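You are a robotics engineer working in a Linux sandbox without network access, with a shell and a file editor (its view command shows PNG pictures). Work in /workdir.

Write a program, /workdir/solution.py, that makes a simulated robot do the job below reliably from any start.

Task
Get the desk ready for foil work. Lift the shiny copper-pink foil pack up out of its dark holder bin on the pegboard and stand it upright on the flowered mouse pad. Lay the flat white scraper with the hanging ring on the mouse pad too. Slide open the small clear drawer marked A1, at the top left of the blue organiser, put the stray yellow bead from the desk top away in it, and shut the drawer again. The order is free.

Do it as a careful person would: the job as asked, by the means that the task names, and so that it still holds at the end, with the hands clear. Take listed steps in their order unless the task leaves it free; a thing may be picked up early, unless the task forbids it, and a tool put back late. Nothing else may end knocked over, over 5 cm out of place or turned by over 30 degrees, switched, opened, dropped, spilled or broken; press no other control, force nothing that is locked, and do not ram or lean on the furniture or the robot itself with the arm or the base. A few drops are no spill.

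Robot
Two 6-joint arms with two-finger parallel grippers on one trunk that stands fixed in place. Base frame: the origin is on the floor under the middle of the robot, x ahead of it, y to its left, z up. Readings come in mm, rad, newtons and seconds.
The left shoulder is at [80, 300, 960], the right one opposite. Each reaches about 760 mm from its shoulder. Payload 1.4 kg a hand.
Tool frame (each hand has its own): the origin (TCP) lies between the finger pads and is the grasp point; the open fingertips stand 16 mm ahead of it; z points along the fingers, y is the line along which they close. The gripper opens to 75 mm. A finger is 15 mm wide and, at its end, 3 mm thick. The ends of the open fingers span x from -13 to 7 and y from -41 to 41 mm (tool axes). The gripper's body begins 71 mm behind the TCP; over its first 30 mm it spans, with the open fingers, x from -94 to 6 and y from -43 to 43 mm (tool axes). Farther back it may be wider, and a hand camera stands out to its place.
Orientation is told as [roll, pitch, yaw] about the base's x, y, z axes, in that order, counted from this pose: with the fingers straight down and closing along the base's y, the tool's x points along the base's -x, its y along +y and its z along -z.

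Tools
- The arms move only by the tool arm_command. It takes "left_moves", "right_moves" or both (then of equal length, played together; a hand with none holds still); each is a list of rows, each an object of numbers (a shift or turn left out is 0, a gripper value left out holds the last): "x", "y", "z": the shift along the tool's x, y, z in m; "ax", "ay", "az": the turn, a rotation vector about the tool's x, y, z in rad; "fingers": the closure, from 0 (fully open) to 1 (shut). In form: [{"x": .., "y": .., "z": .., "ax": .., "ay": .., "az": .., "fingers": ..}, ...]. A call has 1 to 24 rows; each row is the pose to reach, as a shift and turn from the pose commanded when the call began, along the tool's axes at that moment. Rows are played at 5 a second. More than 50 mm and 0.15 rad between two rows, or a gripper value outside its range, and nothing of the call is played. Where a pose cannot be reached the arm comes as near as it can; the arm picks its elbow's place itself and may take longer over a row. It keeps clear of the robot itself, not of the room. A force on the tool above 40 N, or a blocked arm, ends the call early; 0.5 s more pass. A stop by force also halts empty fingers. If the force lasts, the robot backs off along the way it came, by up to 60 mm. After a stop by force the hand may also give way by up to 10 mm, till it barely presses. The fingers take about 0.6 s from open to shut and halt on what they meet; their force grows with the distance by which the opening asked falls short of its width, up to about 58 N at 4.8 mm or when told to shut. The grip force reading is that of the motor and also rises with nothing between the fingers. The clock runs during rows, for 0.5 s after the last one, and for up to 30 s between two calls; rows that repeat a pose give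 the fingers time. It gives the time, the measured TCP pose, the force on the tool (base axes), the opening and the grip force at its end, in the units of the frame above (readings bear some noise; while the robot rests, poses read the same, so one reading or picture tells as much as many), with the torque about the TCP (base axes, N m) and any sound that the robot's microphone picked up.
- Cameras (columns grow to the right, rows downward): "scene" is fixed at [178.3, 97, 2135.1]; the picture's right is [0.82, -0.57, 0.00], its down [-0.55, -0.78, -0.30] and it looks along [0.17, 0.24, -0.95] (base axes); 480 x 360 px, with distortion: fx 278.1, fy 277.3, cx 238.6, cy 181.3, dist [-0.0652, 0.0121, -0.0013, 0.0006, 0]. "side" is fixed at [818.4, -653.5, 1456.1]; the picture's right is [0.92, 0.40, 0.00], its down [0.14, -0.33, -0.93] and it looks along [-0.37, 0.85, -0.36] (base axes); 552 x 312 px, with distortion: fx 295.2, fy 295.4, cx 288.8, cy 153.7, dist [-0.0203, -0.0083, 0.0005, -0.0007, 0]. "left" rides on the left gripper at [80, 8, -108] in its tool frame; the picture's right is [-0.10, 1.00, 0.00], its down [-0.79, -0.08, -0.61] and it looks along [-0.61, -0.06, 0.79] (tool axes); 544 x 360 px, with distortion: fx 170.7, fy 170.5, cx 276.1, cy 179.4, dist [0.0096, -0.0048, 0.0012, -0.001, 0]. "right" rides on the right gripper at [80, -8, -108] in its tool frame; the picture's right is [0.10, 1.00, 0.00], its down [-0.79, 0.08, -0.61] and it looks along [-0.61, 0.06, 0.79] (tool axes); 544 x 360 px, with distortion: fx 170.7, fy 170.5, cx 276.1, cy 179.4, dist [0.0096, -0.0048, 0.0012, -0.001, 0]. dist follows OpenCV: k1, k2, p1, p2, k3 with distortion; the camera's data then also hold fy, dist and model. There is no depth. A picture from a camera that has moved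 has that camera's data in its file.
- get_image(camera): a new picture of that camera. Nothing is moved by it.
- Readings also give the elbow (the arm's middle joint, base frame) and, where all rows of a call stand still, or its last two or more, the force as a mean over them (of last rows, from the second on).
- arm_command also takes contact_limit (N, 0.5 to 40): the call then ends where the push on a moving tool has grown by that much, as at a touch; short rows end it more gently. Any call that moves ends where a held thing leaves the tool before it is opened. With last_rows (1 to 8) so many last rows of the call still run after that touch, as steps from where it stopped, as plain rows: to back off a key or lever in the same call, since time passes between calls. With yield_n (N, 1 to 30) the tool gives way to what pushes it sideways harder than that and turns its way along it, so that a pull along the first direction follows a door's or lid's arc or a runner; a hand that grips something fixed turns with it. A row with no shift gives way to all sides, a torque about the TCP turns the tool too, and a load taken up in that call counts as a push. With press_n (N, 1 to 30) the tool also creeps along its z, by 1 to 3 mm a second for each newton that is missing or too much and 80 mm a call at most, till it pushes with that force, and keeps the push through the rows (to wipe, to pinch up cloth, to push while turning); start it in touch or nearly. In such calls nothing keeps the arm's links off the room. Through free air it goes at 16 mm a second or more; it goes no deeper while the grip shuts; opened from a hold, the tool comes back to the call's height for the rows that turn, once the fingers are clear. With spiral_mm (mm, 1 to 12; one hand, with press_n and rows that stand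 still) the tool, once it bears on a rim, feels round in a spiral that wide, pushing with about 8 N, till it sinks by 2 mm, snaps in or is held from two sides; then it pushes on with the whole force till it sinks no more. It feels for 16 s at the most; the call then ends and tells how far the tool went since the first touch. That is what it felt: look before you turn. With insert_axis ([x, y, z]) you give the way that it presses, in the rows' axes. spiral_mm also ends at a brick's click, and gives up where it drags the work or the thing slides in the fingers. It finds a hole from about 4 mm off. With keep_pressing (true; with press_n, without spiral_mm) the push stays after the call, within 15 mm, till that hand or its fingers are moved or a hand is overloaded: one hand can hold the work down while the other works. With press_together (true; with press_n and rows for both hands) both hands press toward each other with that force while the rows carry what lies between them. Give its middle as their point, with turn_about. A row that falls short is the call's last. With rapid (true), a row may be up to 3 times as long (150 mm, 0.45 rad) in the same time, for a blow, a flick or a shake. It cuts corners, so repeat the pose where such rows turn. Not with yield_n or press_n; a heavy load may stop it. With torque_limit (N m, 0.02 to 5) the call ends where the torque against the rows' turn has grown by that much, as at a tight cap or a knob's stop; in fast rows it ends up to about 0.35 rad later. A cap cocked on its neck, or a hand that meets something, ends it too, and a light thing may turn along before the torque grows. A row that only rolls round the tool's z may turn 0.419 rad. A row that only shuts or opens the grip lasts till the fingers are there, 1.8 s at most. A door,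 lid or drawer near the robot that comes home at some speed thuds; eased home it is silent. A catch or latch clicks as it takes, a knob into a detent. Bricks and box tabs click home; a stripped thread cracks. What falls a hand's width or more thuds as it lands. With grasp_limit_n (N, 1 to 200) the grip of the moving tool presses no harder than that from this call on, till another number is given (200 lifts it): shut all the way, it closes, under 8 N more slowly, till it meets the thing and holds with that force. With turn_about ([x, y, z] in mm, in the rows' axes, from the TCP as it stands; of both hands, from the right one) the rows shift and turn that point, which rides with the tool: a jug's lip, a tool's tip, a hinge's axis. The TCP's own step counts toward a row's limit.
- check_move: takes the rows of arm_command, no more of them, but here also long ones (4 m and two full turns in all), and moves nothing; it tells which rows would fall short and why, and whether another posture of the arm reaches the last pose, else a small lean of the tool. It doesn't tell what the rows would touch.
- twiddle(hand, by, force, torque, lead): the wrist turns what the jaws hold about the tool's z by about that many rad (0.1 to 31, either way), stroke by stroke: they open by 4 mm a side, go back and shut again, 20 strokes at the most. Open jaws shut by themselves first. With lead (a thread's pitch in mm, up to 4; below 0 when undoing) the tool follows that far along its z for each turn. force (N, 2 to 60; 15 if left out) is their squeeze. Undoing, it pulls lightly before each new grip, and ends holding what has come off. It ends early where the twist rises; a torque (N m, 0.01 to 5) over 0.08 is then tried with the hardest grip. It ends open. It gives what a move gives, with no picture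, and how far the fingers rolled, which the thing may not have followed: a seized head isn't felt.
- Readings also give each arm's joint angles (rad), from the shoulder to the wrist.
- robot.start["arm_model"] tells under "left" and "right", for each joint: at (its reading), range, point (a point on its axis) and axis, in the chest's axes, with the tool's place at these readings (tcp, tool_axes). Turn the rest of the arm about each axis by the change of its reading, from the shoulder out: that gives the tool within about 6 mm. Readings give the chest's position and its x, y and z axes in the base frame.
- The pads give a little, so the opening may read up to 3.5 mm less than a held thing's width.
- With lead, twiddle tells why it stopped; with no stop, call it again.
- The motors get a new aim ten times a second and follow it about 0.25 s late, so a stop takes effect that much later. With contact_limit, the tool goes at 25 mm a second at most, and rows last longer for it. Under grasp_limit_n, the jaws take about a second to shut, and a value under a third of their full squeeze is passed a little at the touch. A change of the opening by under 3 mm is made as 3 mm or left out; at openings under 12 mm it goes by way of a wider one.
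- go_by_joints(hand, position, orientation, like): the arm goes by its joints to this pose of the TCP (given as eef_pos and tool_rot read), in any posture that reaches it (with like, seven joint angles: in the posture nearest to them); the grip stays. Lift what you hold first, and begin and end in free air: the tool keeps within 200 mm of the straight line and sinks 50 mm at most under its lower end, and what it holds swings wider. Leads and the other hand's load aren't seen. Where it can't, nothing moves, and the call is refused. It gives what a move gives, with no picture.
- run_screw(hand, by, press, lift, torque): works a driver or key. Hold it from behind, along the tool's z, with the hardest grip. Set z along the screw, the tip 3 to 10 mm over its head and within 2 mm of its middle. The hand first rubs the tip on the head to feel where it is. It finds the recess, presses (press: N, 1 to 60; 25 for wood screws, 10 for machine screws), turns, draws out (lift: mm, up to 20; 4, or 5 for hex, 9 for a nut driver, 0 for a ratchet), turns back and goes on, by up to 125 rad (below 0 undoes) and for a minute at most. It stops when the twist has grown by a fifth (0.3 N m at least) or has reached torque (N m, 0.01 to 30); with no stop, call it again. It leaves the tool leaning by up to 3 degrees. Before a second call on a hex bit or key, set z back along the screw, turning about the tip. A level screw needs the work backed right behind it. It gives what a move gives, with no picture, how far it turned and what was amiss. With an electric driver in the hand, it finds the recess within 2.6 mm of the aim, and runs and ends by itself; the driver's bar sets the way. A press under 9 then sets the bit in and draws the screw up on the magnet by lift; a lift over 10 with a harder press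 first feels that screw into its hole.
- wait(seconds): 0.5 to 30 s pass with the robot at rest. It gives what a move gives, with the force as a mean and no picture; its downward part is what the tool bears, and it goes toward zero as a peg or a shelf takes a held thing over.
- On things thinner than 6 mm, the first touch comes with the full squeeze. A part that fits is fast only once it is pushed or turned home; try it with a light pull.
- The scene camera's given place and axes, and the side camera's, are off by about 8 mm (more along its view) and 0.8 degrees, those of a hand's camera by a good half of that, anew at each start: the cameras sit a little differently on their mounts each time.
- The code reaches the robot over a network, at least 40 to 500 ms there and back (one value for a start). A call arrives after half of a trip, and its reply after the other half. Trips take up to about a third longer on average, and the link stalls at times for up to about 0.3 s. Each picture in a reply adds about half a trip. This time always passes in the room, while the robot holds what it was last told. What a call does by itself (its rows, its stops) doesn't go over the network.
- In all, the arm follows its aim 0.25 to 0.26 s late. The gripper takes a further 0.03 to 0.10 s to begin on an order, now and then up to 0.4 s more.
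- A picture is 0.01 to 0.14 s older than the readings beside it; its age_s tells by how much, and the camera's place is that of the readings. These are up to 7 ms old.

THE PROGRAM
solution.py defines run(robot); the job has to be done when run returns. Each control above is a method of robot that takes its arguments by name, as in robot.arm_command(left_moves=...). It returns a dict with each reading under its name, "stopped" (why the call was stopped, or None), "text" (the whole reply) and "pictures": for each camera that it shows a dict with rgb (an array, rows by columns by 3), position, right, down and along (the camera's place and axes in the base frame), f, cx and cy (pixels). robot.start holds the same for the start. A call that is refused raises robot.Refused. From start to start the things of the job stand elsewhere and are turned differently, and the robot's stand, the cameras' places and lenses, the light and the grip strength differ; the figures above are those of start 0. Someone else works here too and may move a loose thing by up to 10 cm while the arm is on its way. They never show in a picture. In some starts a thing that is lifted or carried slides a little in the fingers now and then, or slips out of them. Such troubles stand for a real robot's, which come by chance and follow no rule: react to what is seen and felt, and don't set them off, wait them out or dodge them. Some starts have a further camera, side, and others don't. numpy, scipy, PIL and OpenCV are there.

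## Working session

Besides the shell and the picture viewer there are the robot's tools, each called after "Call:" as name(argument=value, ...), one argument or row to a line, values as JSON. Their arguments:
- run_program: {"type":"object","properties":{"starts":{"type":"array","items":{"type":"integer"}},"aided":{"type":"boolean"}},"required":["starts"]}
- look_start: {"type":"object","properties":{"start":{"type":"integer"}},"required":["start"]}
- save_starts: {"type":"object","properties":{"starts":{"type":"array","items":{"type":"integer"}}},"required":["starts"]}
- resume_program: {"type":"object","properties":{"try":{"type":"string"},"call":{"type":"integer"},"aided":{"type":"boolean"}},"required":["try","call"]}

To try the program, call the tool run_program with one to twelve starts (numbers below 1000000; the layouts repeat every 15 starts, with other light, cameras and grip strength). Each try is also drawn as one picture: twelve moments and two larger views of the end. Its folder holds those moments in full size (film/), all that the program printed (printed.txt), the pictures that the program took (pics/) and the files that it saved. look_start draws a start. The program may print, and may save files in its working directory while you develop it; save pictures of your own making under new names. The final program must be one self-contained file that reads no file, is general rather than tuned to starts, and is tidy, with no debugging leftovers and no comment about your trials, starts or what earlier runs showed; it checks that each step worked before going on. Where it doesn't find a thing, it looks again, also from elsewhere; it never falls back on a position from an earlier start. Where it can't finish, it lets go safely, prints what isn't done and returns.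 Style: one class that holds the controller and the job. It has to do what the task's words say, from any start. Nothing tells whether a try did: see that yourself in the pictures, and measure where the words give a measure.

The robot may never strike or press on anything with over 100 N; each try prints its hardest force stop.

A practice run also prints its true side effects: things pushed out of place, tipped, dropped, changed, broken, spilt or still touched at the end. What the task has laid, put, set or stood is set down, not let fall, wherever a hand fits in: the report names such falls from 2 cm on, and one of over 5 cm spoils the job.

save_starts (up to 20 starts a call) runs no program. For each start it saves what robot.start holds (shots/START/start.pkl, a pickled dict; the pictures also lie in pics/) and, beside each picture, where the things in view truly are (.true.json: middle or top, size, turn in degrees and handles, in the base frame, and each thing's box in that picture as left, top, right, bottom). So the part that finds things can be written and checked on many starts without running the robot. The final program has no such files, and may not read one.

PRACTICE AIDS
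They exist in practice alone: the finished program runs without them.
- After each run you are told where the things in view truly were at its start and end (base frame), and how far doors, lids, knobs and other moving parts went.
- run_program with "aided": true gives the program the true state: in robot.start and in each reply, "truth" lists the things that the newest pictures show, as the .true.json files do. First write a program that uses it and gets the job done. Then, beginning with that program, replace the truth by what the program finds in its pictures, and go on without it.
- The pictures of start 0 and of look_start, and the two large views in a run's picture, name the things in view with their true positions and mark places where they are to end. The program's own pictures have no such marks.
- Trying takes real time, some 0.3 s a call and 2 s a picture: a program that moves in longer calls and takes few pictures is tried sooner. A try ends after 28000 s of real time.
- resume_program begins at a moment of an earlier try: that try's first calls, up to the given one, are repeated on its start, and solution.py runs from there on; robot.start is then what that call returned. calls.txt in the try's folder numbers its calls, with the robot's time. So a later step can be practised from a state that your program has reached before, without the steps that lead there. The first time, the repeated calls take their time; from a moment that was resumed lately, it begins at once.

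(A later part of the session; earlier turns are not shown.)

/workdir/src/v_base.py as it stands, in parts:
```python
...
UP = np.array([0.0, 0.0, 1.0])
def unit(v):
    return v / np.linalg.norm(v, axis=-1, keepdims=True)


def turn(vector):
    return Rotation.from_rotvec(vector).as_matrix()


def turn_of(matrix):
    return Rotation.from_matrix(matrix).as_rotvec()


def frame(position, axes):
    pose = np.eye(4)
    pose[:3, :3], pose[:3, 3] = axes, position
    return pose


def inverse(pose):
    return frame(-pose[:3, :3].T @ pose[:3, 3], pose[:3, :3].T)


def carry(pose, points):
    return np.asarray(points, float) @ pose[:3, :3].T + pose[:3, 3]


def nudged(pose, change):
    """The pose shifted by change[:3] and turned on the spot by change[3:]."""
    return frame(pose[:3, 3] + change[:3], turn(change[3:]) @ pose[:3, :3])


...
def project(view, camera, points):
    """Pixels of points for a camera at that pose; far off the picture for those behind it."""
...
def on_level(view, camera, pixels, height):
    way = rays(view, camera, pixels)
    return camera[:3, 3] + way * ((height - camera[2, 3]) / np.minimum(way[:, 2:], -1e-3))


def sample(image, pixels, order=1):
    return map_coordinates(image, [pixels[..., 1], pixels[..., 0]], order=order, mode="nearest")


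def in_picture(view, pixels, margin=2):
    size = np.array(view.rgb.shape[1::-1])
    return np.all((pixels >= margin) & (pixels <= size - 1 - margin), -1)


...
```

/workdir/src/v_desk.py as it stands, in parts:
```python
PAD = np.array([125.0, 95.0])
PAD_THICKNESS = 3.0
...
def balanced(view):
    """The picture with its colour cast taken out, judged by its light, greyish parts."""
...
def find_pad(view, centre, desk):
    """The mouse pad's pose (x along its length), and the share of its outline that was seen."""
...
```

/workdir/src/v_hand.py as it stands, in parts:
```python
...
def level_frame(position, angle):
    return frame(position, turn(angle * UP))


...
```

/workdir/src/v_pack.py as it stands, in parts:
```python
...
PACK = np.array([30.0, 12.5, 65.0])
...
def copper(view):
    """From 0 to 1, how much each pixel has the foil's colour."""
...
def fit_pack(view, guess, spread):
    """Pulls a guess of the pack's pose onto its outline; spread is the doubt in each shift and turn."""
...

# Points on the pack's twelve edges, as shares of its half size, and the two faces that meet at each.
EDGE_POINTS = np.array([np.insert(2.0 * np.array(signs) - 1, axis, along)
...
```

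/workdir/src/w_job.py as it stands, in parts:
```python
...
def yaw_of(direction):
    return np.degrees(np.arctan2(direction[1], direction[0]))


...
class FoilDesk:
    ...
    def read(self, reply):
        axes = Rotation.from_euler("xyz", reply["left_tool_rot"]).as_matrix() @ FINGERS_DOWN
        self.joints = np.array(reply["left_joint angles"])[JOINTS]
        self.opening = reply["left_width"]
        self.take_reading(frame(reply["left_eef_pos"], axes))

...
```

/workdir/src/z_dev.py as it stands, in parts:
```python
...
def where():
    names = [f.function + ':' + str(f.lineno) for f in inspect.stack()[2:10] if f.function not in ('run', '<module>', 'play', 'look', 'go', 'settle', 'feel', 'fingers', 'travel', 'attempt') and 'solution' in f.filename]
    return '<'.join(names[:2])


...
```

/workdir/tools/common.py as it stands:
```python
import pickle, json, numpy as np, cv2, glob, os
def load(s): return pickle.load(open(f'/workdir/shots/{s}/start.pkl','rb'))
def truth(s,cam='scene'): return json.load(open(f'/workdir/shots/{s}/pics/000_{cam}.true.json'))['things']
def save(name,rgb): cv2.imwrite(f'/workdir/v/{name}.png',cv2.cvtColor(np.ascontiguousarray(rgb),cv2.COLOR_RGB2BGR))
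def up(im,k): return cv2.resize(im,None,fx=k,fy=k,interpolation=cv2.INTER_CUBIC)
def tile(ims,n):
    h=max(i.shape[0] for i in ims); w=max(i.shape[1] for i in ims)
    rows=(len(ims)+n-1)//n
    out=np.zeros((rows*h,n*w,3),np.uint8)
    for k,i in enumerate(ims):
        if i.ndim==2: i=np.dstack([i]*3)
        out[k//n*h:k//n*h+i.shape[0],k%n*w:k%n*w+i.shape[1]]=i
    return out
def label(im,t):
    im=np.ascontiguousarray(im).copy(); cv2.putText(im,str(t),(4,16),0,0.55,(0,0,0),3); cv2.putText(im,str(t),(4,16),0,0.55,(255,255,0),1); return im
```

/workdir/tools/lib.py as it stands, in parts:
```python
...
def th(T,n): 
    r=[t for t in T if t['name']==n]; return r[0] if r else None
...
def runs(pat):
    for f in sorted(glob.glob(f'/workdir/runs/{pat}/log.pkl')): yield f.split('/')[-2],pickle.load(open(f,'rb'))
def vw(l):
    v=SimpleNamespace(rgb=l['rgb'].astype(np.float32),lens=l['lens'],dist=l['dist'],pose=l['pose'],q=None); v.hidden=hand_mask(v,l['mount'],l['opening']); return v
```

View /workdir/v/a.png

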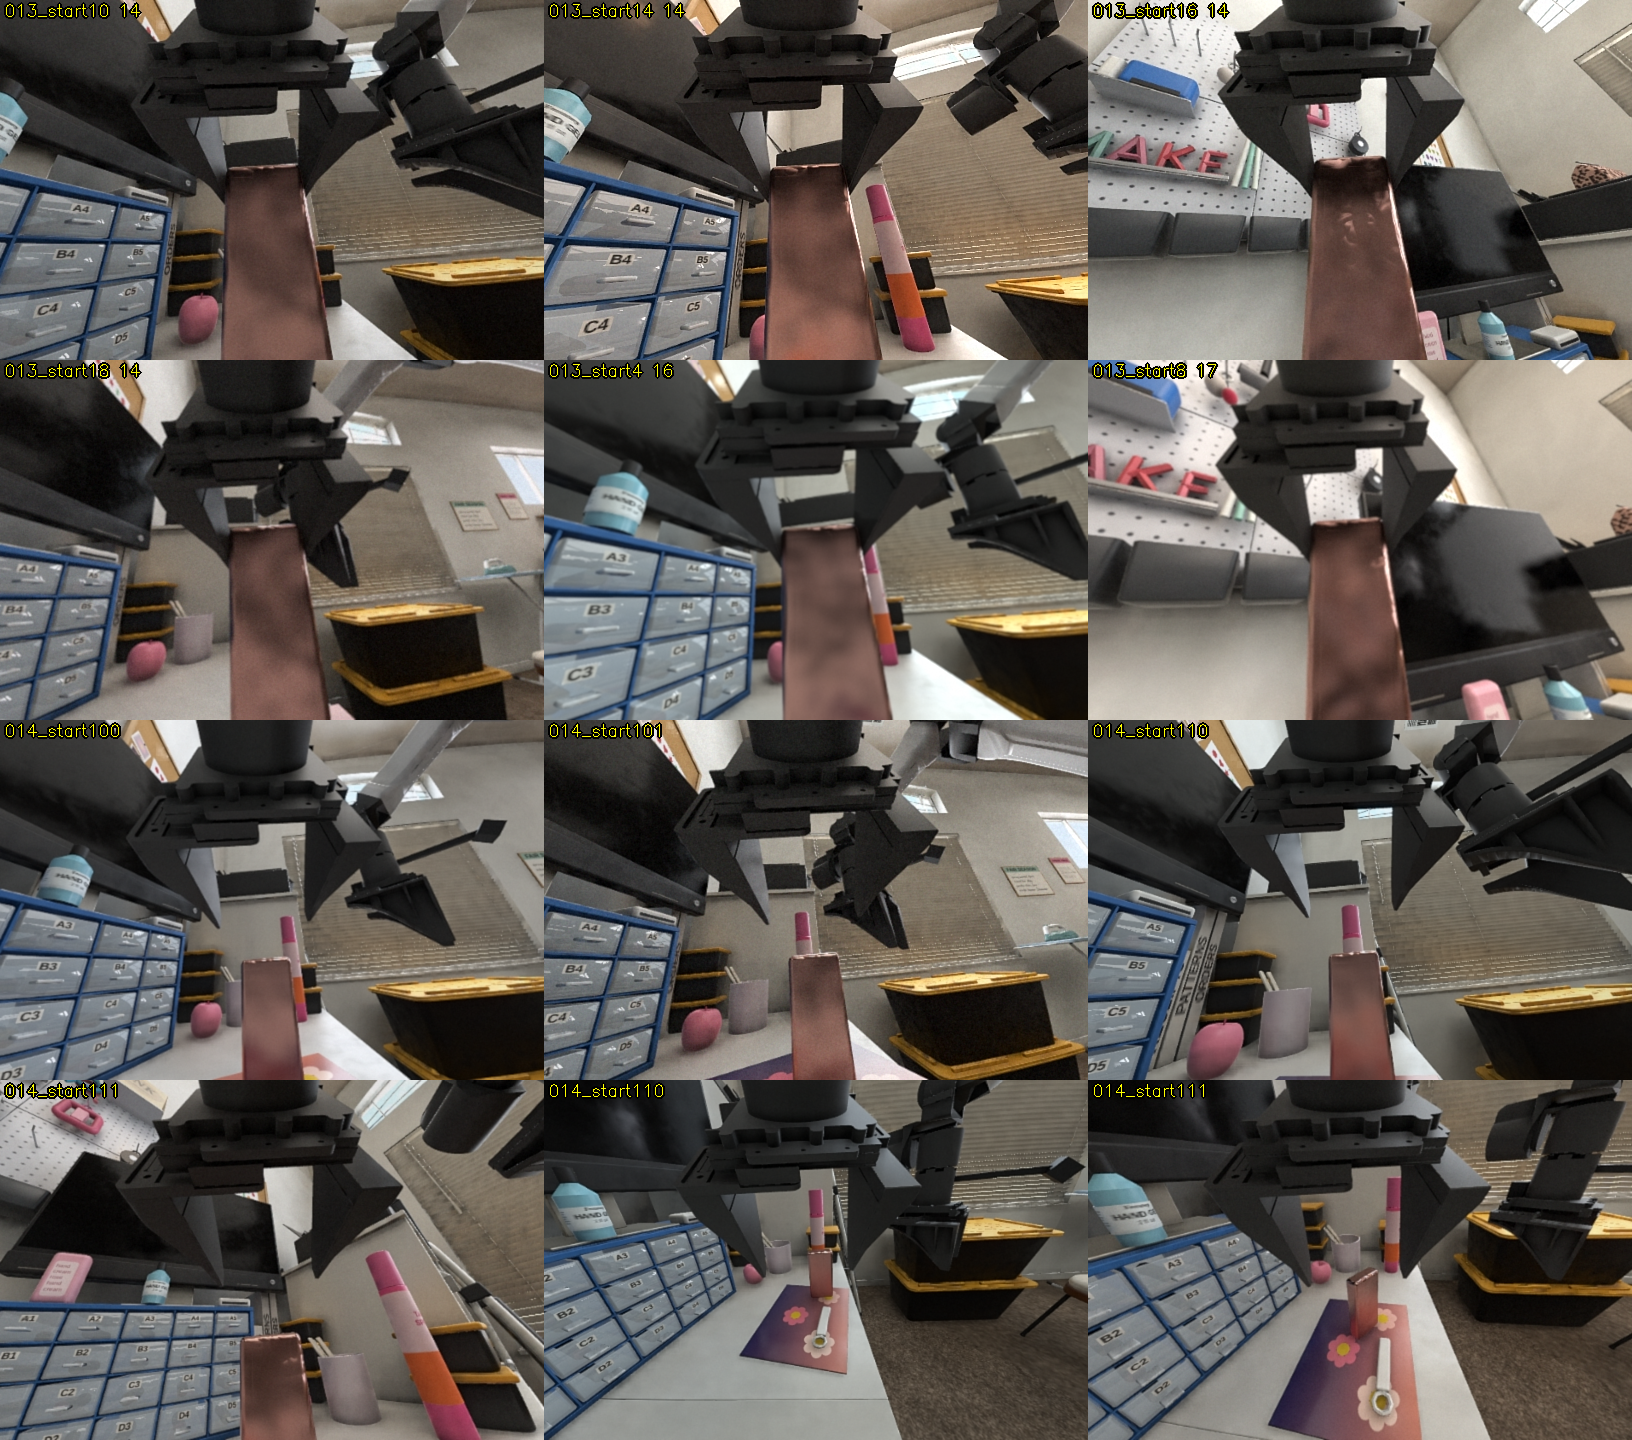

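```bash
cd /workdir/tools; cat > j3.py <<'E'
from lib import *
print('in hand')
for n,L in runs('013*'):
    for k,l in enumerate(L):
        ld=l['state'].get('load')
        if not ld: continue
        v=vw(l); T=th(l['truth'],'foil flake pack')
        for off,ang in ((0,0),(-15,0),(-10,8),(0,-8)):
            g=l['tool']@ld.pose; g=nudged(g,np.r_[0,0,-off,np.radians(ang)*g[:3,0]])
            p=fit_pack(v,g,np.array([8,8,12,.1,.1,.1]))
            if p is None: print(n,k,off,ang,'None',v.q); continue
            b=l['tool']@ld.pose; d=inverse(b)@p
            print(n,k,off,ang,v.q,'rel',d[:3,3],np.degrees(turn_of(d[:3,:3])),'tilt fit',np.degrees(np.arccos(p[2,2])).round(1),'believed',np.degrees(np.arccos(b[2,2])).round(1),'true',T and T['tilt'], T and (p[:3,3]-T['centre']))
print('after release')
for n,L in runs('01[124]*'):
    l=L[-2]
    if l['state'].get('pack') is None: continue
    v=vw(l); T=th(l['truth'],'foil flake pack'); g=l['state']['pack']
    g=level_frame(np.r_[g[:2,3],l['state']['desk']+68],np.arctan2(g[1,0],g[0,0]))
    p=fit_pack(v,g,np.array([10,10,6,.02,.02,.1]))
    print(n,v.q,None if p is None else (p[:3,3]-g[:3,3],p[:3,3]-T['centre']))
E
python j3.py
```

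```text
in hand
013_start10 13 0 0 ([np.int64(17), np.int64(32)], 68, 71) rel [-1.9  7.1  4.6] [-7.3 -0.6  1.9] tilt fit 6.0 believed 1.5 true 1 [11.7  2.9  5.1]
013_start10 13 -15 0 ([np.int64(12), np.int64(31)], 43, 51) rel [-1.7  7.2 13.2] [-10.2  -1.3   0.2] tilt fit 8.9 believed 1.5 true 1 [11.7  2.6 13.7]
013_start10 13 -10 8 ([np.int64(18), np.int64(32)], 69, 72) rel [-1.9  7.6  5.1] [-7.8 -0.6  1.8] tilt fit 6.5 believed 1.5 true 1 [12.1  3.1  5.7]
013_start10 13 0 -8 ([np.int64(19), np.int64(32)], 70, 73) rel [-1.9  7.5  5. ] [-7.6 -0.5  1.9] tilt fit 6.4 believed 1.5 true 1 [12.1  3.   5.6]
013_start10 14 0 0 ([np.int64(19), np.int64(25)], 61, 67) rel [ 0.8  2.9 -1.2] [ 1.8  2.1 -0.6] tilt fit 2.6 believed 0.4 true 1 [-0.9 -6.8 -0.4]
013_start10 14 -15 0 ([np.int64(19), np.int64(27)], 46, 47) rel [ 1.2  2.  15.2] [0.3 1.3 0.1] tilt fit 1.1 believed 0.4 true 1 [-1.8 -6.4 15.9]
013_start10 14 -10 8 ([np.int64(20), np.int64(27)], 47, 51) rel [ 1.1  2.  10.1] [2.2 1.8 0.2] tilt fit 2.8 believed 0.4 true 1 [-1.8 -6.3 10.9]
013_start10 14 0 -8 ([np.int64(18), np.int64(26)], 61, 67) rel [ 0.8  2.9 -1. ] [1.4 2.  0.1] tilt fit 2.4 believed 0.4 true 1 [-0.9 -6.7 -0.2]
013_start14 13 0 0 ([np.int64(19), np.int64(31)], 69, 71) rel [-1.6  8.8  9.1] [-7.5 -1.4  2. ] tilt fit 10.4 believed 3.0 true 3 [23.1  5.   5.1]
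013_start14 13 -15 0 ([np.int64(18), np.int64(31)], 68, 70) rel [-1.6  8.8  9.3] [-7.7 -1.4  2. ] tilt fit 10.6 believed 3.0 true 3 [23.1  5.   5.2]
013_start14 13 -10 8 ([np.int64(19), np.int64(31)], 69, 70) rel [-1.6  9.   9. ] [-7.2 -1.3  1.9] tilt fit 10.1 believed 3.0 true 3 [23.2  5.1  4.9]
013_start14 13 0 -8 ([np.int64(21), np.int64(31)], 71, 73) rel [-1.6  9.   9.3] [-7.6 -1.4  2. ] tilt fit 10.5 believed 3.0 true 3 [23.3  5.1  5.3]
013_start14 14 0 0 ([np.int64(20), np.int64(11)], 49, 57) rel [ 0.2  2.8 -0.3] [ 4.4 -0.4  0.4] tilt fit 4.3 believed 0.3 true 0 [12.  -2.  -5.6]
013_start14 14 -15 0 ([np.int64(13), np.int64(17)], 38, 49) rel [ 1.3  2.3 21.8] [ -0.9  -0.  -16.2] tilt fit 1.1 believed 0.3 true 0 [11.1 -2.7 16.5]
013_start14 14 -10 8 ([np.int64(13), np.int64(16)], 36, 45) rel [ 1.1  2.2 20.7] [ -0.5  -0.1 -16.6] tilt fit 0.8 believed 0.3 true 0 [11.1 -2.5 15.4]
013_start14 14 0 -8 ([np.int64(16), np.int64(21)], 53, 60) rel [0.9 6.7 5.9] [-1.8  0.4 -0.3] tilt fit 1.9 believed 0.3 true 0 [15.  -4.5  0.6]
013_start16 13 0 0 ([np.int64(20), np.int64(31)], 70, 71) rel [-3.1  8.5 11.3] [-5.6 -0.9  0.6] tilt fit 9.9 believed 4.5 true 5 [22.1  5.8  5.7]
013_start16 13 -15 0 ([np.int64(21), np.int64(31)], 71, 72) rel [-3.1  8.5 11.4] [-5.7 -0.9  0.6] tilt fit 10.0 believed 4.5 true 5 [22.1  5.8  5.8]
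013_start16 13 -10 8 ([np.int64(20), np.int64(31)], 70, 71) rel [-3.1  8.5 11.3] [-5.6 -0.9  0.6] tilt fit 9.9 believed 4.5 true 5 [22.1  5.8  5.7]
013_start16 13 0 -8 ([np.int64(20), np.int64(31)], 70, 70) rel [-3.1  8.5 11.3] [-5.6 -0.8  0.6] tilt fit 9.9 believed 4.5 true 5 [22.2  5.8  5.7]
013_start16 14 0 0 ([np.int64(16), np.int64(31)], 66, 67) rel [-3.1  8.2 11.3] [-5.8 -0.9  0.6] tilt fit 10.0 believed 4.5 true 5 [21.9  5.7  5.7]
013_start16 14 -15 0 ([np.int64(18), np.int64(31)], 68, 69) rel [-3.1  8.5 11.8] [-6.1 -0.9  0.6] tilt fit 10.3 believed 4.5 true 5 [22.2  5.8  6.1]
013_start16 14 -10 8 ([np.int64(18), np.int64(31)], 68, 70) rel [-3.1  8.2 11.4] [-5.9 -1.   0.6] tilt fit 10.1 believed 4.5 true 5 [21.9  5.7  5.8]
013_start16 14 0 -8 ([np.int64(16), np.int64(31)], 66, 67) rel [-3.1  8.5 11.9] [-6.3 -1.   0.6] tilt fit 10.5 believed 4.5 true 5 [22.2  5.7  6.3]
013_start18 13 0 0 ([np.int64(31), np.int64(33)], 82, 82) rel [-0.6  2.3  0.4] [1.8 0.3 0.4] tilt fit 7.2 believed 5.4 true 6 [12.5 -1.4 -5.3]
013_start18 13 -15 0 ([np.int64(15), np.int64(30)], 45, 54) rel [-1.   4.7 14.6] [-2.8 -0.5  0.1] tilt fit 2.6 believed 5.4 true 6 [13.4 -0.8  9.1]
013_start18 13 -10 8 ([np.int64(24), np.int64(32)], 56, 57) rel [-0.6  2.3 10.2] [ 0.8  0.1 -0. ] tilt fit 6.3 believed 5.4 true 6 [11.6 -1.8  4.4]
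013_start18 13 0 -8 ([np.int64(30), np.int64(33)], 81, 82) rel [-0.6  2.2  0.4] [1.8 0.3 0.4] tilt fit 7.2 believed 5.4 true 6 [12.4 -1.4 -5.4]
013_start18 14 0 0 ([np.int64(33), np.int64(29)], 78, 78) rel [0.6 4.2 1.8] [-0.6  2.1  3.7] tilt fit 2.3 believed 0.9 true 1 [ 5.3 -9.2 -0.6]
013_start18 14 -15 0 ([np.int64(28), np.int64(23)], 52, 52) rel [ 1.4  5.  19.6] [0.2 2.3 0.3] tilt fit 2.1 believed 0.9 true 1 [  5.3 -10.5  17.2]
013_start18 14 -10 8 ([np.int64(24), np.int64(23)], 49, 50) rel [ 1.3  4.6 19. ] [0.5 2.3 1.2] tilt fit 2.0 believed 0.9 true 1 [  5.2 -10.1  16.6]
013_start18 14 0 -8 ([np.int64(34), np.int64(29)], 79, 79) rel [0.5 4.3 2. ] [-0.9  2.   3.7] tilt fit 2.5 believed 0.9 true 1 [ 5.4 -9.2 -0.4]
013_start4 15 0 0 ([np.int64(16), np.int64(32)], 65, 75) rel [-1.   3.4  4.3] [-10.5  -1.4  -1.5] tilt fit 7.1 believed 3.6 true 3 [21.1  3.4  3.9]
013_start4 15 -15 0 ([np.int64(14), np.int64(30)], 44, 49) rel [-1.2  4.1 13.8] [-12.2  -1.4   0.4] tilt fit 8.7 believed 3.6 true 3 [21.2  3.5 13.5]
013_start4 15 -10 8 ([np.int64(15), np.int64(30)], 49, 54) rel [-1.   3.2  7.8] [-11.7  -1.4  -0.8] tilt fit 8.2 believed 3.6 true 3 [20.8  3.3  7.5]
013_start4 15 0 -8 ([np.int64(14), np.int64(31)], 62, 72) rel [-0.9  2.9  4.7] [-11.6  -1.5  -1.2] tilt fit 8.1 believed 3.6 true 3 [20.7  3.2  4.3]
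013_start4 16 0 0 ([np.int64(24), np.int64(32)], 75, 79) rel [1.1 9.2 5. ] [-5.2  1.3 -3.4] tilt fit 5.9 believed 0.6 true 1 [21.8 -9.4  3.7]
013_start4 16 -15 0 ([np.int64(21), np.int64(30)], 51, 56) rel [ 1.1  9.1 13.4] [-4.8  1.5  0.2] tilt fit 5.5 believed 0.6 true 1 [21.8 -9.4 12. ]
013_start4 16 -10 8 ([np.int64(21), np.int64(30)], 51, 56) rel [ 1.1  9.  13.3] [-4.6  1.4  0.2] tilt fit 5.4 believed 0.6 true 1 [21.7 -9.4 12. ]
013_start4 16 0 -8 ([np.int64(24), np.int64(32)], 75, 79) rel [1.1 9.3 5.2] [-5.4  1.3 -3.4] tilt fit 6.1 believed 0.6 true 1 [21.9 -9.5  3.8]
013_start8 16 0 0 ([np.int64(9), np.int64(31)], 59, 66) rel [-2.3  5.6 10.8] [-11.5  -1.7   2. ] tilt fit 7.7 believed 4.0 true 3 [2.8 6.8 7.6]
013_start8 16 -15 0 ([np.int64(10), np.int64(31)], 60, 65) rel [-2.3  5.7 11.3] [-12.3  -1.8   2.1] tilt fit 8.4 believed 4.0 true 3 [2.9 6.8 8.1]
013_start8 16 -10 8 ([np.int64(8), np.int64(31)], 58, 66) rel [-2.4  6.1 12. ] [-13.   -2.    2.3] tilt fit 9.2 believed 4.0 true 3 [3.2 7.  8.9]
013_start8 16 0 -8 ([np.int64(11), np.int64(31)], 61, 68) rel [-2.5  6.6 12.3] [-13.   -2.    2.3] tilt fit 9.1 believed 4.0 true 3 [3.7 7.2 9.2]
013_start8 17 0 0 ([np.int64(23), np.int64(32)], 73, 74) rel [-0.6 -1.3  1.5] [-1.2  0.4 -2.1] tilt fit 3.1 believed 4.0 true 3 [-2.7  3.8 -2.2]
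013_start8 17 -15 0 ([np.int64(9), np.int64(32)], 59, 65) rel [-1.6  2.7  7.6] [-8.7 -1.3  0.6] tilt fit 4.9 believed 4.0 true 3 [0.5 5.5 4.2]
013_start8 17 -10 8 ([np.int64(10), np.int64(32)], 60, 66) rel [-1.4  2.   6.3] [-7.  -0.9 -0.2] tilt fit 3.1 believed 4.0 true 3 [-0.   5.3  2.7]
013_start8 17 0 -8 ([np.int64(10), np.int64(32)], 60, 67) rel [-1.9  4.2  9.3] [-10.2  -1.6   1.1] tilt fit 6.4 believed 4.0 true 3 [1.7 6.2 5.9]
after release
011_start1 ([np.int64(24), np.int64(24)], 60, 68) (array([0.7, 1.1, 3.6]), array([10.9, -1.1, -3.6]))
011_start5 ([np.int64(28), np.int64(39)], 83, 85) (array([ 4.3, -0.8,  7. ]), array([-0.2, -2.2,  3.3]))
012_start11 ([np.int64(29), np.int64(26)], 70, 83) (array([ 1.4, -9.1,  4.1]), array([ -0.8, -16.8,  -0.4]))
012_start12 ([np.int64(32), np.int64(31)], 82, 82) (array([3.6, 0.7, 2.2]), array([ 4.2, -0.3, -6.5]))
012_start2 ([np.int64(39), np.int64(38)], 96, 96) (array([0.3, 1. , 1. ]), array([-6.4, -3.9, -2.1]))
012_start6 ([np.int64(30), np.int64(13)], 67, 67) (array([3.9, 3.4, 3.5]), array([ 3.2, -5.2,  2.5]))
012_start7 ([np.int64(41), np.int64(35)], 98, 101) (array([-0.9,  4.8,  6.1]), array([-3.7, -4.3,  2.9]))
012_start9 ([np.int64(36), np.int64(30)], 80, 80) (array([-1.3,  6.4,  5.9]), array([2.2, 0.1, 3.3]))
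014_start100 ([np.int64(22), np.int64(39)], 77, 78) (array([ 2.4, -0.9,  4.7]), array([ 4.3, -3.9,  2.1]))
014_start101 ([np.int64(39), np.int64(38)], 93, 97) (array([ 4.2, -2.8,  2.9]), array([ 2.5, -8.8, -1.4]))
014_start102 ([np.int64(34), np.int64(33)], 84, 84) (array([ 5.3, -0.8,  3.4]), array([11.6, -3.4, -1.6]))
014_start103 ([np.int64(36), np.int64(42)], 97, 99) (array([ 3.2, -0.3,  2.6]), array([-8.7,  5.7, -2.3]))
014_start105 ([np.int64(34), np.int64(30)], 83, 86) (array([-1.3,  3.6,  3.4]), array([-13.8,  -3.2,   0.6]))
014_start106 ([np.int64(20), np.int64(30)], 69, 74) (array([-0.9,  3.7,  2.7]), array([11.7,  1.4, -1.4]))
014_start107 ([np.int64(41), np.int64(40)], 100, 100) (array([-1.5, -1. ,  2. ]), array([-3.1, -5.2, -2.2]))
014_start108 ([np.int64(44), np.int64(30)], 84, 92) (array([-1.2,  1.8,  3.6]), array([ 0.6, -2.4, -2.3]))
014_start109 ([np.int64(23), np.int64(18)], 59, 74) (array([ 2.4,  8.2, -0.9]), array([10.9,  8.2, -6. ]))
014_start110 ([np.int64(29), np.int64(20)], 68, 75) (array([-2.6,  5.9,  4.8]), array([-2.3,  4.5,  0.3]))
014_start111 ([np.int64(12), np.int64(26)], 52, 54) (array([-23.2,  -0.1,   3.1]), array([-12.3,  -7.9,   1.1]))
```

```bash
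cd /workdir/tools; cat > j4.py <<'E'
from lib import *
def swing(view, pack, pivot, mode):
    shade=np.log(cv2.GaussianBlur(view.rgb,(0,0),0.8)+15); foil=copper(view)
    best=[]
    for angle in np.radians(np.arange(-20,20.1,0.5)):
        spin=turn(angle*pack[:3,0]); pose=frame(pivot+spin@(pack[:3,3]-pivot),spin@pack[:3,:3])
        sc=[]
        for shift in np.arange(-4,4.1,0.5):
          for roll in (-.03,0,.03):
            tot=0
            for side in (-1,1):
                z=np.linspace(-55,-10,16)
                pts=np.column_stack([side*PACK[0]+shift+roll*(z+30),0*z-PACK[1]+3,z])
                px=project(view,view.pose,carry(pose,pts)); ok=in_picture(view,px)
                inn=unit(project(view,view.pose,carry(pose,pts-[side,0,0]))-px)
                g=np.linalg.norm([sample(shade[...,c],px+1.5*inn)-sample(shade[...,c],px-1.5*inn) for c in range(3)],axis=0)
                f=sample(foil,px+6*inn)-sample(foil,px-2*inn)
                val={0:np.minimum(g,.6)*np.clip(f+.3,0,1),1:np.minimum(g,.6)+.3*f}[mode]
                tot+=(val*ok).sum()/max(ok.sum(),6)
            sc.append(tot)
        best.append((max(sc),np.degrees(angle)))
    return max(best)
ims=[]
for n,L in runs('013*'):
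    for k,l in enumerate(L):
        ld=l['state'].get('load')
        if not ld: continue
        v=vw(l); g=l['tool']@ld.pose
        print(n,k,[np.round(swing(v,g,l['tool'][:3,3],m),2).tolist() for m in (0,1)])
        im=up(l['rgb'],3).copy()
        for side in (-1,1):
            for p in project(v,v.pose,carry(g,[(side*30,-9.5,z) for z in range(-60,60,6)])): cv2.circle(im,tuple((p*3+1).round().astype(int)),2,(0,255,0),-1)
        ims.append(im[:620,600:1100][::-1,::-1])
save('a',cv2.resize(tile(ims,6),None,fx=.6,fy=.6,interpolation=cv2.INTER_AREA))
E
python j4.py
```

```text
013_start10 13 [[1.15, 3.0], [1.65, 2.0]]
013_start10 14 [[1.03, 4.0], [1.53, 4.0]]
013_start14 13 [[1.07, 4.0], [1.61, 3.5]]
013_start14 14 [[0.92, 6.0], [1.44, 6.0]]
013_start16 13 [[0.93, 2.0], [1.47, 2.0]]
013_start16 14 [[0.95, 2.0], [1.47, 2.0]]
013_start18 13 [[0.95, 5.5], [1.46, 5.0]]
013_start18 14 [[0.9, 4.5], [1.42, 4.0]]
013_start4 15 [[1.04, 1.5], [1.55, 1.0]]
013_start4 16 [[0.87, 2.5], [1.37, 1.5]]
013_start8 16 [[0.98, 2.5], [1.46, 2.5]]
013_start8 17 [[0.97, 2.5], [1.46, 2.5]]
```

View /workdir/v/a.png

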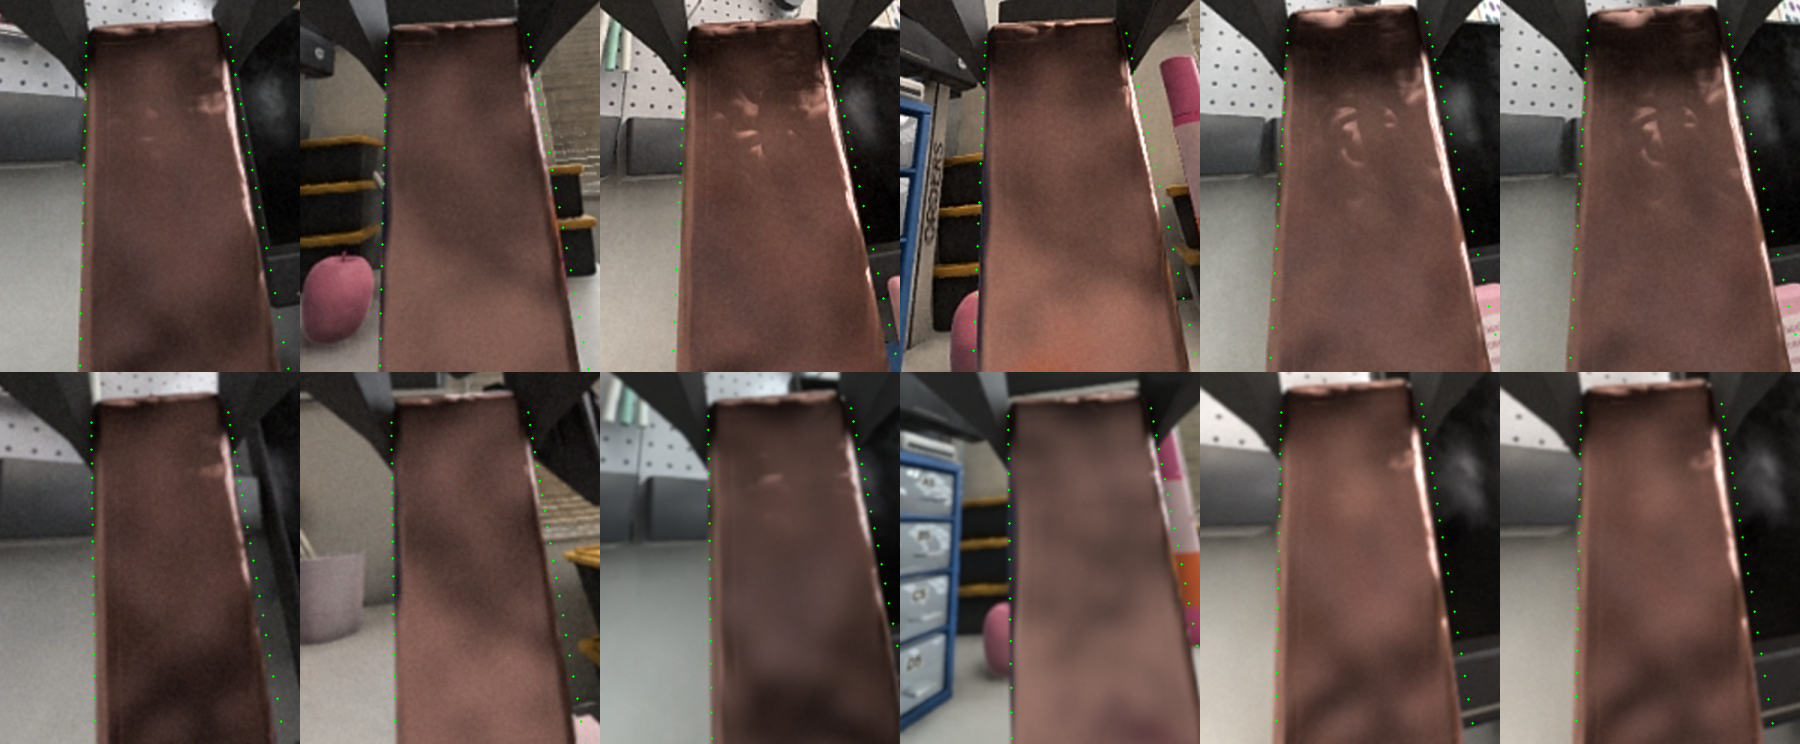

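```bash
cd /workdir; cp -r src src_ctx3; python - <<'E'
p='src/v_pack.py'; s=open(p).read()
s=s[:s.index("# Points on the pack's twelve edges")]
s+='''def shades(view):
    return np.log(cv2.GaussianBlur(view.rgb, (0, 0), 0.8) + 15)


def pivoted(pack, pivot, angle):
    spin = turn(angle * pack[:3, 0])
    return frame(pivot + spin @ (pack[:3, 3] - pivot), spin @ pack[:3, :3])


def pack_swing(view, pack, pivot):
    """The angle by which the held pack has swung about the fingers, told by how wide its lower half looks."""
    shade, foil = np.moveaxis(shades(view), 2, 0), copper(view)
    side, shift, slant, height = np.meshgrid((-1, 1), np.arange(-4, 4.1, 0.5), (-0.03, 0, 0.03), np.arange(-55, -9, 3),
                                             indexing="ij")
    points = np.stack([side * (PACK[0] - 1) + shift + slant * (height + 30), 3.5 - PACK[1] + 0 * side, height], -1)

    def fit(angle):
        pose = pivoted(pack, pivot, angle)
        pixels = project(view, view.pose, carry(pose, points))
        inward = unit(project(view, view.pose, carry(pose, points - side[..., None] * [1, 0, 0])) - pixels + 1e-9)
        step = np.linalg.norm([sample(c, pixels + 1.5 * inward) - sample(c, pixels - 1.5 * inward) for c in shade], axis=0)
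        edge = np.minimum(step, 0.6) + 0.3 * (sample(foil, pixels + 6 * inward) - sample(foil, pixels - 2 * inward))
        seen = in_picture(view, pixels)
        return np.max(np.sum(np.sum(edge * seen, -1) / np.maximum(seen.sum(-1), 6), 0))

    angle = max(np.radians(np.arange(-20, 21)), key=fit)
    view.q = (round(fit(angle), 2), np.degrees(angle))
    return angle if fit(angle) > 1.1 else 0.0


# Points on the pack's twelve edges, as shares of its half size; the edge of each, and the two faces that meet there.
EDGE_POINTS = np.array([np.insert(2.0 * np.array(signs) - 1, axis, along)
                        for axis, count in enumerate((4, 2, 8)) for signs in np.ndindex(2, 2)
                        for along in (np.arange(count) + 0.5) * 1.7 / count - 0.85])
EDGES = np.repeat(np.arange(12), np.repeat((4, 2, 8), 4))
EDGE_FACES = np.trunc(EDGE_POINTS)
# The pack standing, lying flat and lying on its narrow side.
POSTURES = (np.eye(3), turn([np.pi / 2, 0, 0]), turn([0, np.pi / 2, 0]))


def pack_layers(view, pad):
    """For each pixel: its shade, how well it suits the foil, and how well it suits what lies around the pack."""
    foil = cv2.GaussianBlur(cv2.morphologyEx(copper(view), cv2.MORPH_CLOSE, np.ones((7, 7))), (0, 0), 0.8)
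    rgb = cv2.GaussianBlur(balanced(view), (0, 0), 0.8)
    bare = (np.ptp(rgb, axis=2) < 0.16 * (rgb[..., 1] + 30)) & (rgb[..., 1] > 0.45 * np.percentile(rgb, 85))
    pixels = np.argwhere(foil > -1)[:, ::-1]
    places = carry(inverse(pad), on_level(view, view.pose, pixels, pad[2, 3]))
    beyond = np.max(np.abs(places[:, :2]) - PAD, 1).reshape(foil.shape)
    return np.dstack([shades(view), foil, np.where(bare | (beyond < 0), 1, 0.3), beyond])


def outline_scores(view, layers, places, axes, inset):
    """For the pack at each place, how well every side of its outline has foil inside and another colour outside."""
    facing = ((view.pose[:3, 3] - places) @ axes)[:, None] * EDGE_FACES > PACK
    rows, points = np.nonzero(facing.sum(2) == 1)
    values, seen = [], True
    for side in (-inset, inset):
        pixels = project(view, view.pose, places[rows] + ((EDGE_POINTS * PACK + side * EDGE_FACES) @ axes.T)[points])
        pixels = np.clip(pixels, 0, np.array(view.hidden.shape[::-1]) - 1).round().astype(int)
        values.append(layers[pixels[:, 1], pixels[:, 0]])
        seen &= in_picture(view, pixels, 1) & ~view.hidden[pixels[:, 1], pixels[:, 0]]
    inner, outer = values
    contrast = np.maximum(np.linalg.norm(inner[:, :3] - outer[:, :3], axis=1) / 0.45, inner[:, 3] - outer[:, 3])
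    good = np.minimum(contrast, 1) * inner[:, 3] * outer[:, 4]
    good = np.where((inner[:, 5] < 5) & (inner[:, 5] > -12) & (outer[:, 5] > -5), 0.4 * good, good)
    good, seen, total = (np.bincount(12 * rows + EDGES[points], weights, 12 * len(places)).reshape(-1, 12)
                         for weights in (good * seen, seen, np.ones(len(rows))))
    return np.exp(np.sum(total * np.log((good + 0.2 * (total - seen)) / (total + 1e-9) + 0.05), 1) / total.sum(1))


def find_loose_pack(view, centre, half, pad):
    """The pose of the pack where it stands or lies on the desk or on the pad."""
    layers = pack_layers(view, pad)
    ticks = np.arange(-half, half + 1, 8.0)
    found = []
    for posture in POSTURES:
        height = pad[2, 3] - PAD_THICKNESS / 2 + np.abs(posture[2]) @ PACK
        places = np.array([(centre[0] + x, centre[1] + y, height) for x in ticks for y in ticks])
        pixels = project(view, view.pose, places)
        places = places[in_picture(view, pixels) & (sample(layers[..., 3], pixels) > 0.4)]
        if not len(places):
            continue
        angles = np.arange(0, np.pi, np.pi / 24)
        scores = np.array([outline_scores(view, layers, places, turn(a * UP) @ posture, 6) for a in angles])
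        for best in np.argsort(-scores.max(0))[:5]:
            def miss(x):
                place, axes = np.array([[x[0], x[1], height]]), turn(x[2] * UP) @ posture
                return -np.mean([outline_scores(view, layers, place, axes, inset) for inset in (2.5, 4, 5.5)])

            start = np.r_[places[best, :2], angles[scores[:, best].argmax()]]
            fit = minimize(miss, start, method="Nelder-Mead", options={
                "initial_simplex": start + np.vstack([np.zeros(3), np.diag([5, 5, 0.1])]), "xatol": 0.2, "fatol": 0.01})
            found.append((-fit.fun, frame((*fit.x[:2], height), turn(fit.x[2] * UP) @ posture)))
    score, pose = max(found, key=lambda f: f[0], default=(0, None))
    view.q = (round(score, 2), pose)
    return pose if score > 0.5 else None
'''
open(p,'w').write(s)
E
cd tools; cat > i3.py <<'E'
from lib import *
import sys
from multiprocessing import Pool
def one(a):
    n,L=a; out=[]
    for k,l in enumerate(L):
        T=th(l['truth'] or [],'foil flake pack'); st=l['state']
        loose=(n.startswith('013') and k>=15) or (st.get('pack') is not None and k==len(L)-1)
        if st.get('load') or st.get('desk') is None or st.get('pad') is None or not(loose or k in(22,27)) or l['tool'][2,3]>1100: continue
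        v=vw(l); t=time.time(); c=on_level(v,v.pose,[(v.lens[0,2],v.lens[1,2]-30)],st['desk'])[0]
        pad=find_pad(v,c,st['desk']); pad=st['pad'] if pad is None else pad
        find_loose_pack(v,c,300,pad); s,p=v.q
        if T and T['centre'][2]<900 and p is not None:
            P=th(l['truth'],'mouse pad'); off=pad[:3,3]-P['centre'] if P else np.zeros(3)
            e=p[:3,3]-off-T['centre']; ya=(yaw_of(p[:3,0] if abs(p[2,0])<.5 else p[:3,2])-T['yaw']+45)%90-45
            ok=np.linalg.norm(e[:2])<20 and abs(e[2])<9
            out.append(f"{k}:{s:.2f}"+(f" e{np.linalg.norm(e[:2]):.0f} a{ya:.0f}" if ok else f" WRONG{np.linalg.norm(e[:2]):.0f},{e[2]:.0f}"))
        else: out.append(f"{k}:[{s:.2f}]")
    return n+' '+' | '.join(out)+(f' {time.time()-t:.1f}s' if out else '')
with Pool(2) as P:
    for r in P.imap(one,runs(sys.argv[1])): print(r)
E
OMP_NUM_THREADS=1 python i3.py '01[234]*'; python - <<'E'
from lib import *
for n,L in runs('013*'):
    for k,l in enumerate(L):
        ld=l['state'].get('load')
        if ld: v=vw(l); pack_swing(v,l['tool']@ld.pose,l['tool'][:3,3]); print(np.round(v.q,2),end=' ')
E
```

```text
012_start11 27:[0.37] | 38:0.65 e1 a-25 1.9s
012_start12 22:[0.40] | 27:[0.39] | 34:0.52 e2 a9 1.5s
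012_start2 22:[0.50] | 27:[0.46] | 34:0.62 WRONG90,-56 1.7s
012_start4 
012_start6 22:[0.48] | 27:[0.54] | 34:0.56 WRONG126,-38 1.7s
012_start7 22:[0.49] | 27:[0.49] | 34:0.72 e10 a-42 1.5s
012_start8 
012_start9 22:[0.40] | 27:[0.39] | 34:0.62 e8 a34 2.0s
013_start10 15:0.68 WRONG4,14 | 16:0.73 e2 a1 | 17:0.41 WRONG124,50 | 18:0.45 WRONG91,-3 | 19:0.67 WRONG8,14 | 20:0.18 WRONG734,-3 | 21:0.59 WRONG14,14 | 22:0.71 WRONG34,50 1.9s
013_start14 15:0.59 WRONG126,-38 | 16:0.56 WRONG65,-56 | 17:0.58 WRONG125,-38 | 18:0.49 WRONG271,-56 | 19:0.65 e8 a16 | 20:0.23 WRONG829,-4 0.8s
013_start16 15:0.39 WRONG750,-18 | 16:0.55 WRONG866,-0 | 17:0.40 e4 a-2 | 18:0.40 WRONG875,-18 | 19:0.43 WRONG742,-18 | 20:0.77 e10 a-6 | 21:0.65 e11 a-10 | 22:0.64 e10 a-5 | 23:0.82 e14 a-4 | 24:0.68 e8 a-5 | 25:0.54 e14 a-4 1.0s
013_start18 15:0.39 WRONG215,-3 | 16:0.51 e3 a1 | 17:0.30 WRONG747,-3 | 18:0.41 WRONG90,14 | 19:0.44 e6 a-7 | 20:0.18 WRONG675,50 | 21:0.66 e3 a-1 2.1s
013_start4 17:0.57 WRONG19,50 | 18:0.61 WRONG12,14 | 19:0.58 WRONG11,14 | 20:0.36 WRONG249,50 | 21:0.77 WRONG25,50 | 22:0.17 WRONG677,50 | 23:0.65 WRONG49,14 1.7s
013_start8 18:0.47 WRONG613,0 | 19:0.56 WRONG584,18 | 20:0.46 e10 a3 | 21:0.30 WRONG686,0 | 22:0.49 WRONG573,18 | 23:0.46 WRONG45,52 | 24:0.61 WRONG533,52 | 25:0.47 e1 a-0 | 26:0.70 WRONG37,52 | 27:0.50 e0 a2 | 28:0.74 WRONG34,52 | 29:0.56 WRONG26,52 0.9s
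014_start100 22:[0.34] | 27:[0.34] | 34:0.62 e4 a0 1.9s
014_start101 27:[0.49] | 34:0.84 e4 a-22 2.3s
014_start102 22:[0.39] | 27:[0.38] | 34:0.64 e7 a-1 1.7s
014_start103 22:[0.45] | 27:[0.50] | 34:0.61 WRONG103,-56 1.9s
014_start104 22:[0.35] | 27:[0.43] 1.2s
014_start105 22:[0.45] | 27:[0.40] | 34:0.75 e3 a4 2.0s
014_start106 22:[0.42] | 27:[0.42] | 34:0.75 e3 a3 2.3s
014_start107 22:[0.00] | 27:[0.00] | 36:0.63 WRONG95,-56 2.1s
014_start108 22:[0.35] | 35:0.53 e5 a18 2.1s
014_start109 22:[0.56] | 27:[0.57] | 34:0.79 e17 a-31 2.2s
014_start110 22:[0.41] | 27:[0.38] | 34:0.70 e11 a-40 2.2s
014_start111 22:[0.60] | 27:[0.59] | 34:0.69 e3 a11 2.2s
[ 1.6 -1. ] [1.5 0. ] [1.6 0. ] [1.5 3. ] [ 1.4 -1. ] [ 1.4 -1. ] [1.5 1. ] [1.5 1. ] [ 1.5 -1. ] [ 1.4 -1. ] [ 1.4 -1. ] [ 1.4 -1. ] /workdir/src/v_pack.py:164: RuntimeWarning: invalid value encountered in divide
  return np.exp(np.sum(total * np.log((good + 0.2 * (total - seen)) / (total + 1e-9) + 0.05), 1) / total.sum(1))
```

```bash
cd /workdir/tools; cat > j5.py <<'E'
from lib import *
def foil_evidence(view, pad):
    """From -1 to 1, how much each pixel speaks for the pack rather than for the desk or the pad's print."""
    rgb = cv2.GaussianBlur(balanced(view), (0, 0), 0.8)
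    shade, foil = np.log(rgb + 15), copper(view)
    pixels = np.argwhere(foil > -1)[:, ::-1]
    places = carry(inverse(pad), on_level(view, view.pose, pixels, pad[2, 3])).reshape(rgb.shape)[..., :2]
    beyond = np.max(np.abs(places) - PAD, 2)
    evidence = 2 * foil - 1
    printed = (beyond < -5) & ~view.hidden
    if printed.sum() > 300:
        x, y = np.moveaxis(np.clip(places / PAD, -1.1, 1.1), 2, 0)
        terms = np.dstack([1 + 0 * x, x, y, y * y, y ** 3, x * y])
        A, b = terms[printed], shade[printed]
        w = np.ones(len(A))
        for scale in (.4,.3,.2,.15,.1,.08,.06,.06,.06):
            k = np.linalg.lstsq(A * w[:, None], b * w[:, None], rcond=None)[0]
            w = 1 / (1 + np.sum((A @ k - b) ** 2, 1) / scale**2)
        off = shade - terms @ k
        odd = np.clip(np.linalg.norm(off - 0.5 * off.mean(2, keepdims=True), axis=2) / 0.08 - 0.6, 0, 1)
        bare = np.ptp(rgb, axis=2) < 0.12 * (rgb[..., 1] + 30)
        white = np.percentile(rgb[..., 0][bare], 80)
        on = np.where(rgb[..., 0] > 0.93 * white, np.minimum(2 * foil * odd - 1, 0), 2 * foil * odd - 1)
        evidence = np.where(beyond < -3, on, np.where(beyond < 6, np.minimum(evidence, 0), evidence))
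    return evidence * ~view.hidden
if __name__=='__main__':
  ims=[]
  for n,L in runs('01[34]*'):
    ks={'013_start10':(15,18,19),'013_start14':(15,19),'013_start18':(16,18,21),'013_start4':(17,19,20),'014_start103':(34,),'014_start107':(36,),'014_start111':(27,34),'014_start109':(34,)}.get(n,())
    for k in ks:
        l=L[k]; st=l['state']; v=vw(l); c=on_level(v,v.pose,[(v.lens[0,2],v.lens[1,2]-30)],st['desk'])[0]
        pad=find_pad(v,c,st['desk']); f=pad is not None; pad=st['pad'] if pad is None else pad
        e=foil_evidence(v,pad); u,w=project(v,v.pose,pad[:3,3]).round().astype(int); u=np.clip(u,110,544-110); w=np.clip(w,80,280)
        sl=np.s_[w-80:w+80,u-110:u+110]
        ims+=[label(l['rgb'][sl][::-1,::-1],f'{n[4:]} {k} {f}'),((e[sl][::-1,::-1]+1)*127).astype(np.uint8)]
  save('a',tile(ims,8))
E
python j5.py
```

```text
(no output)
```

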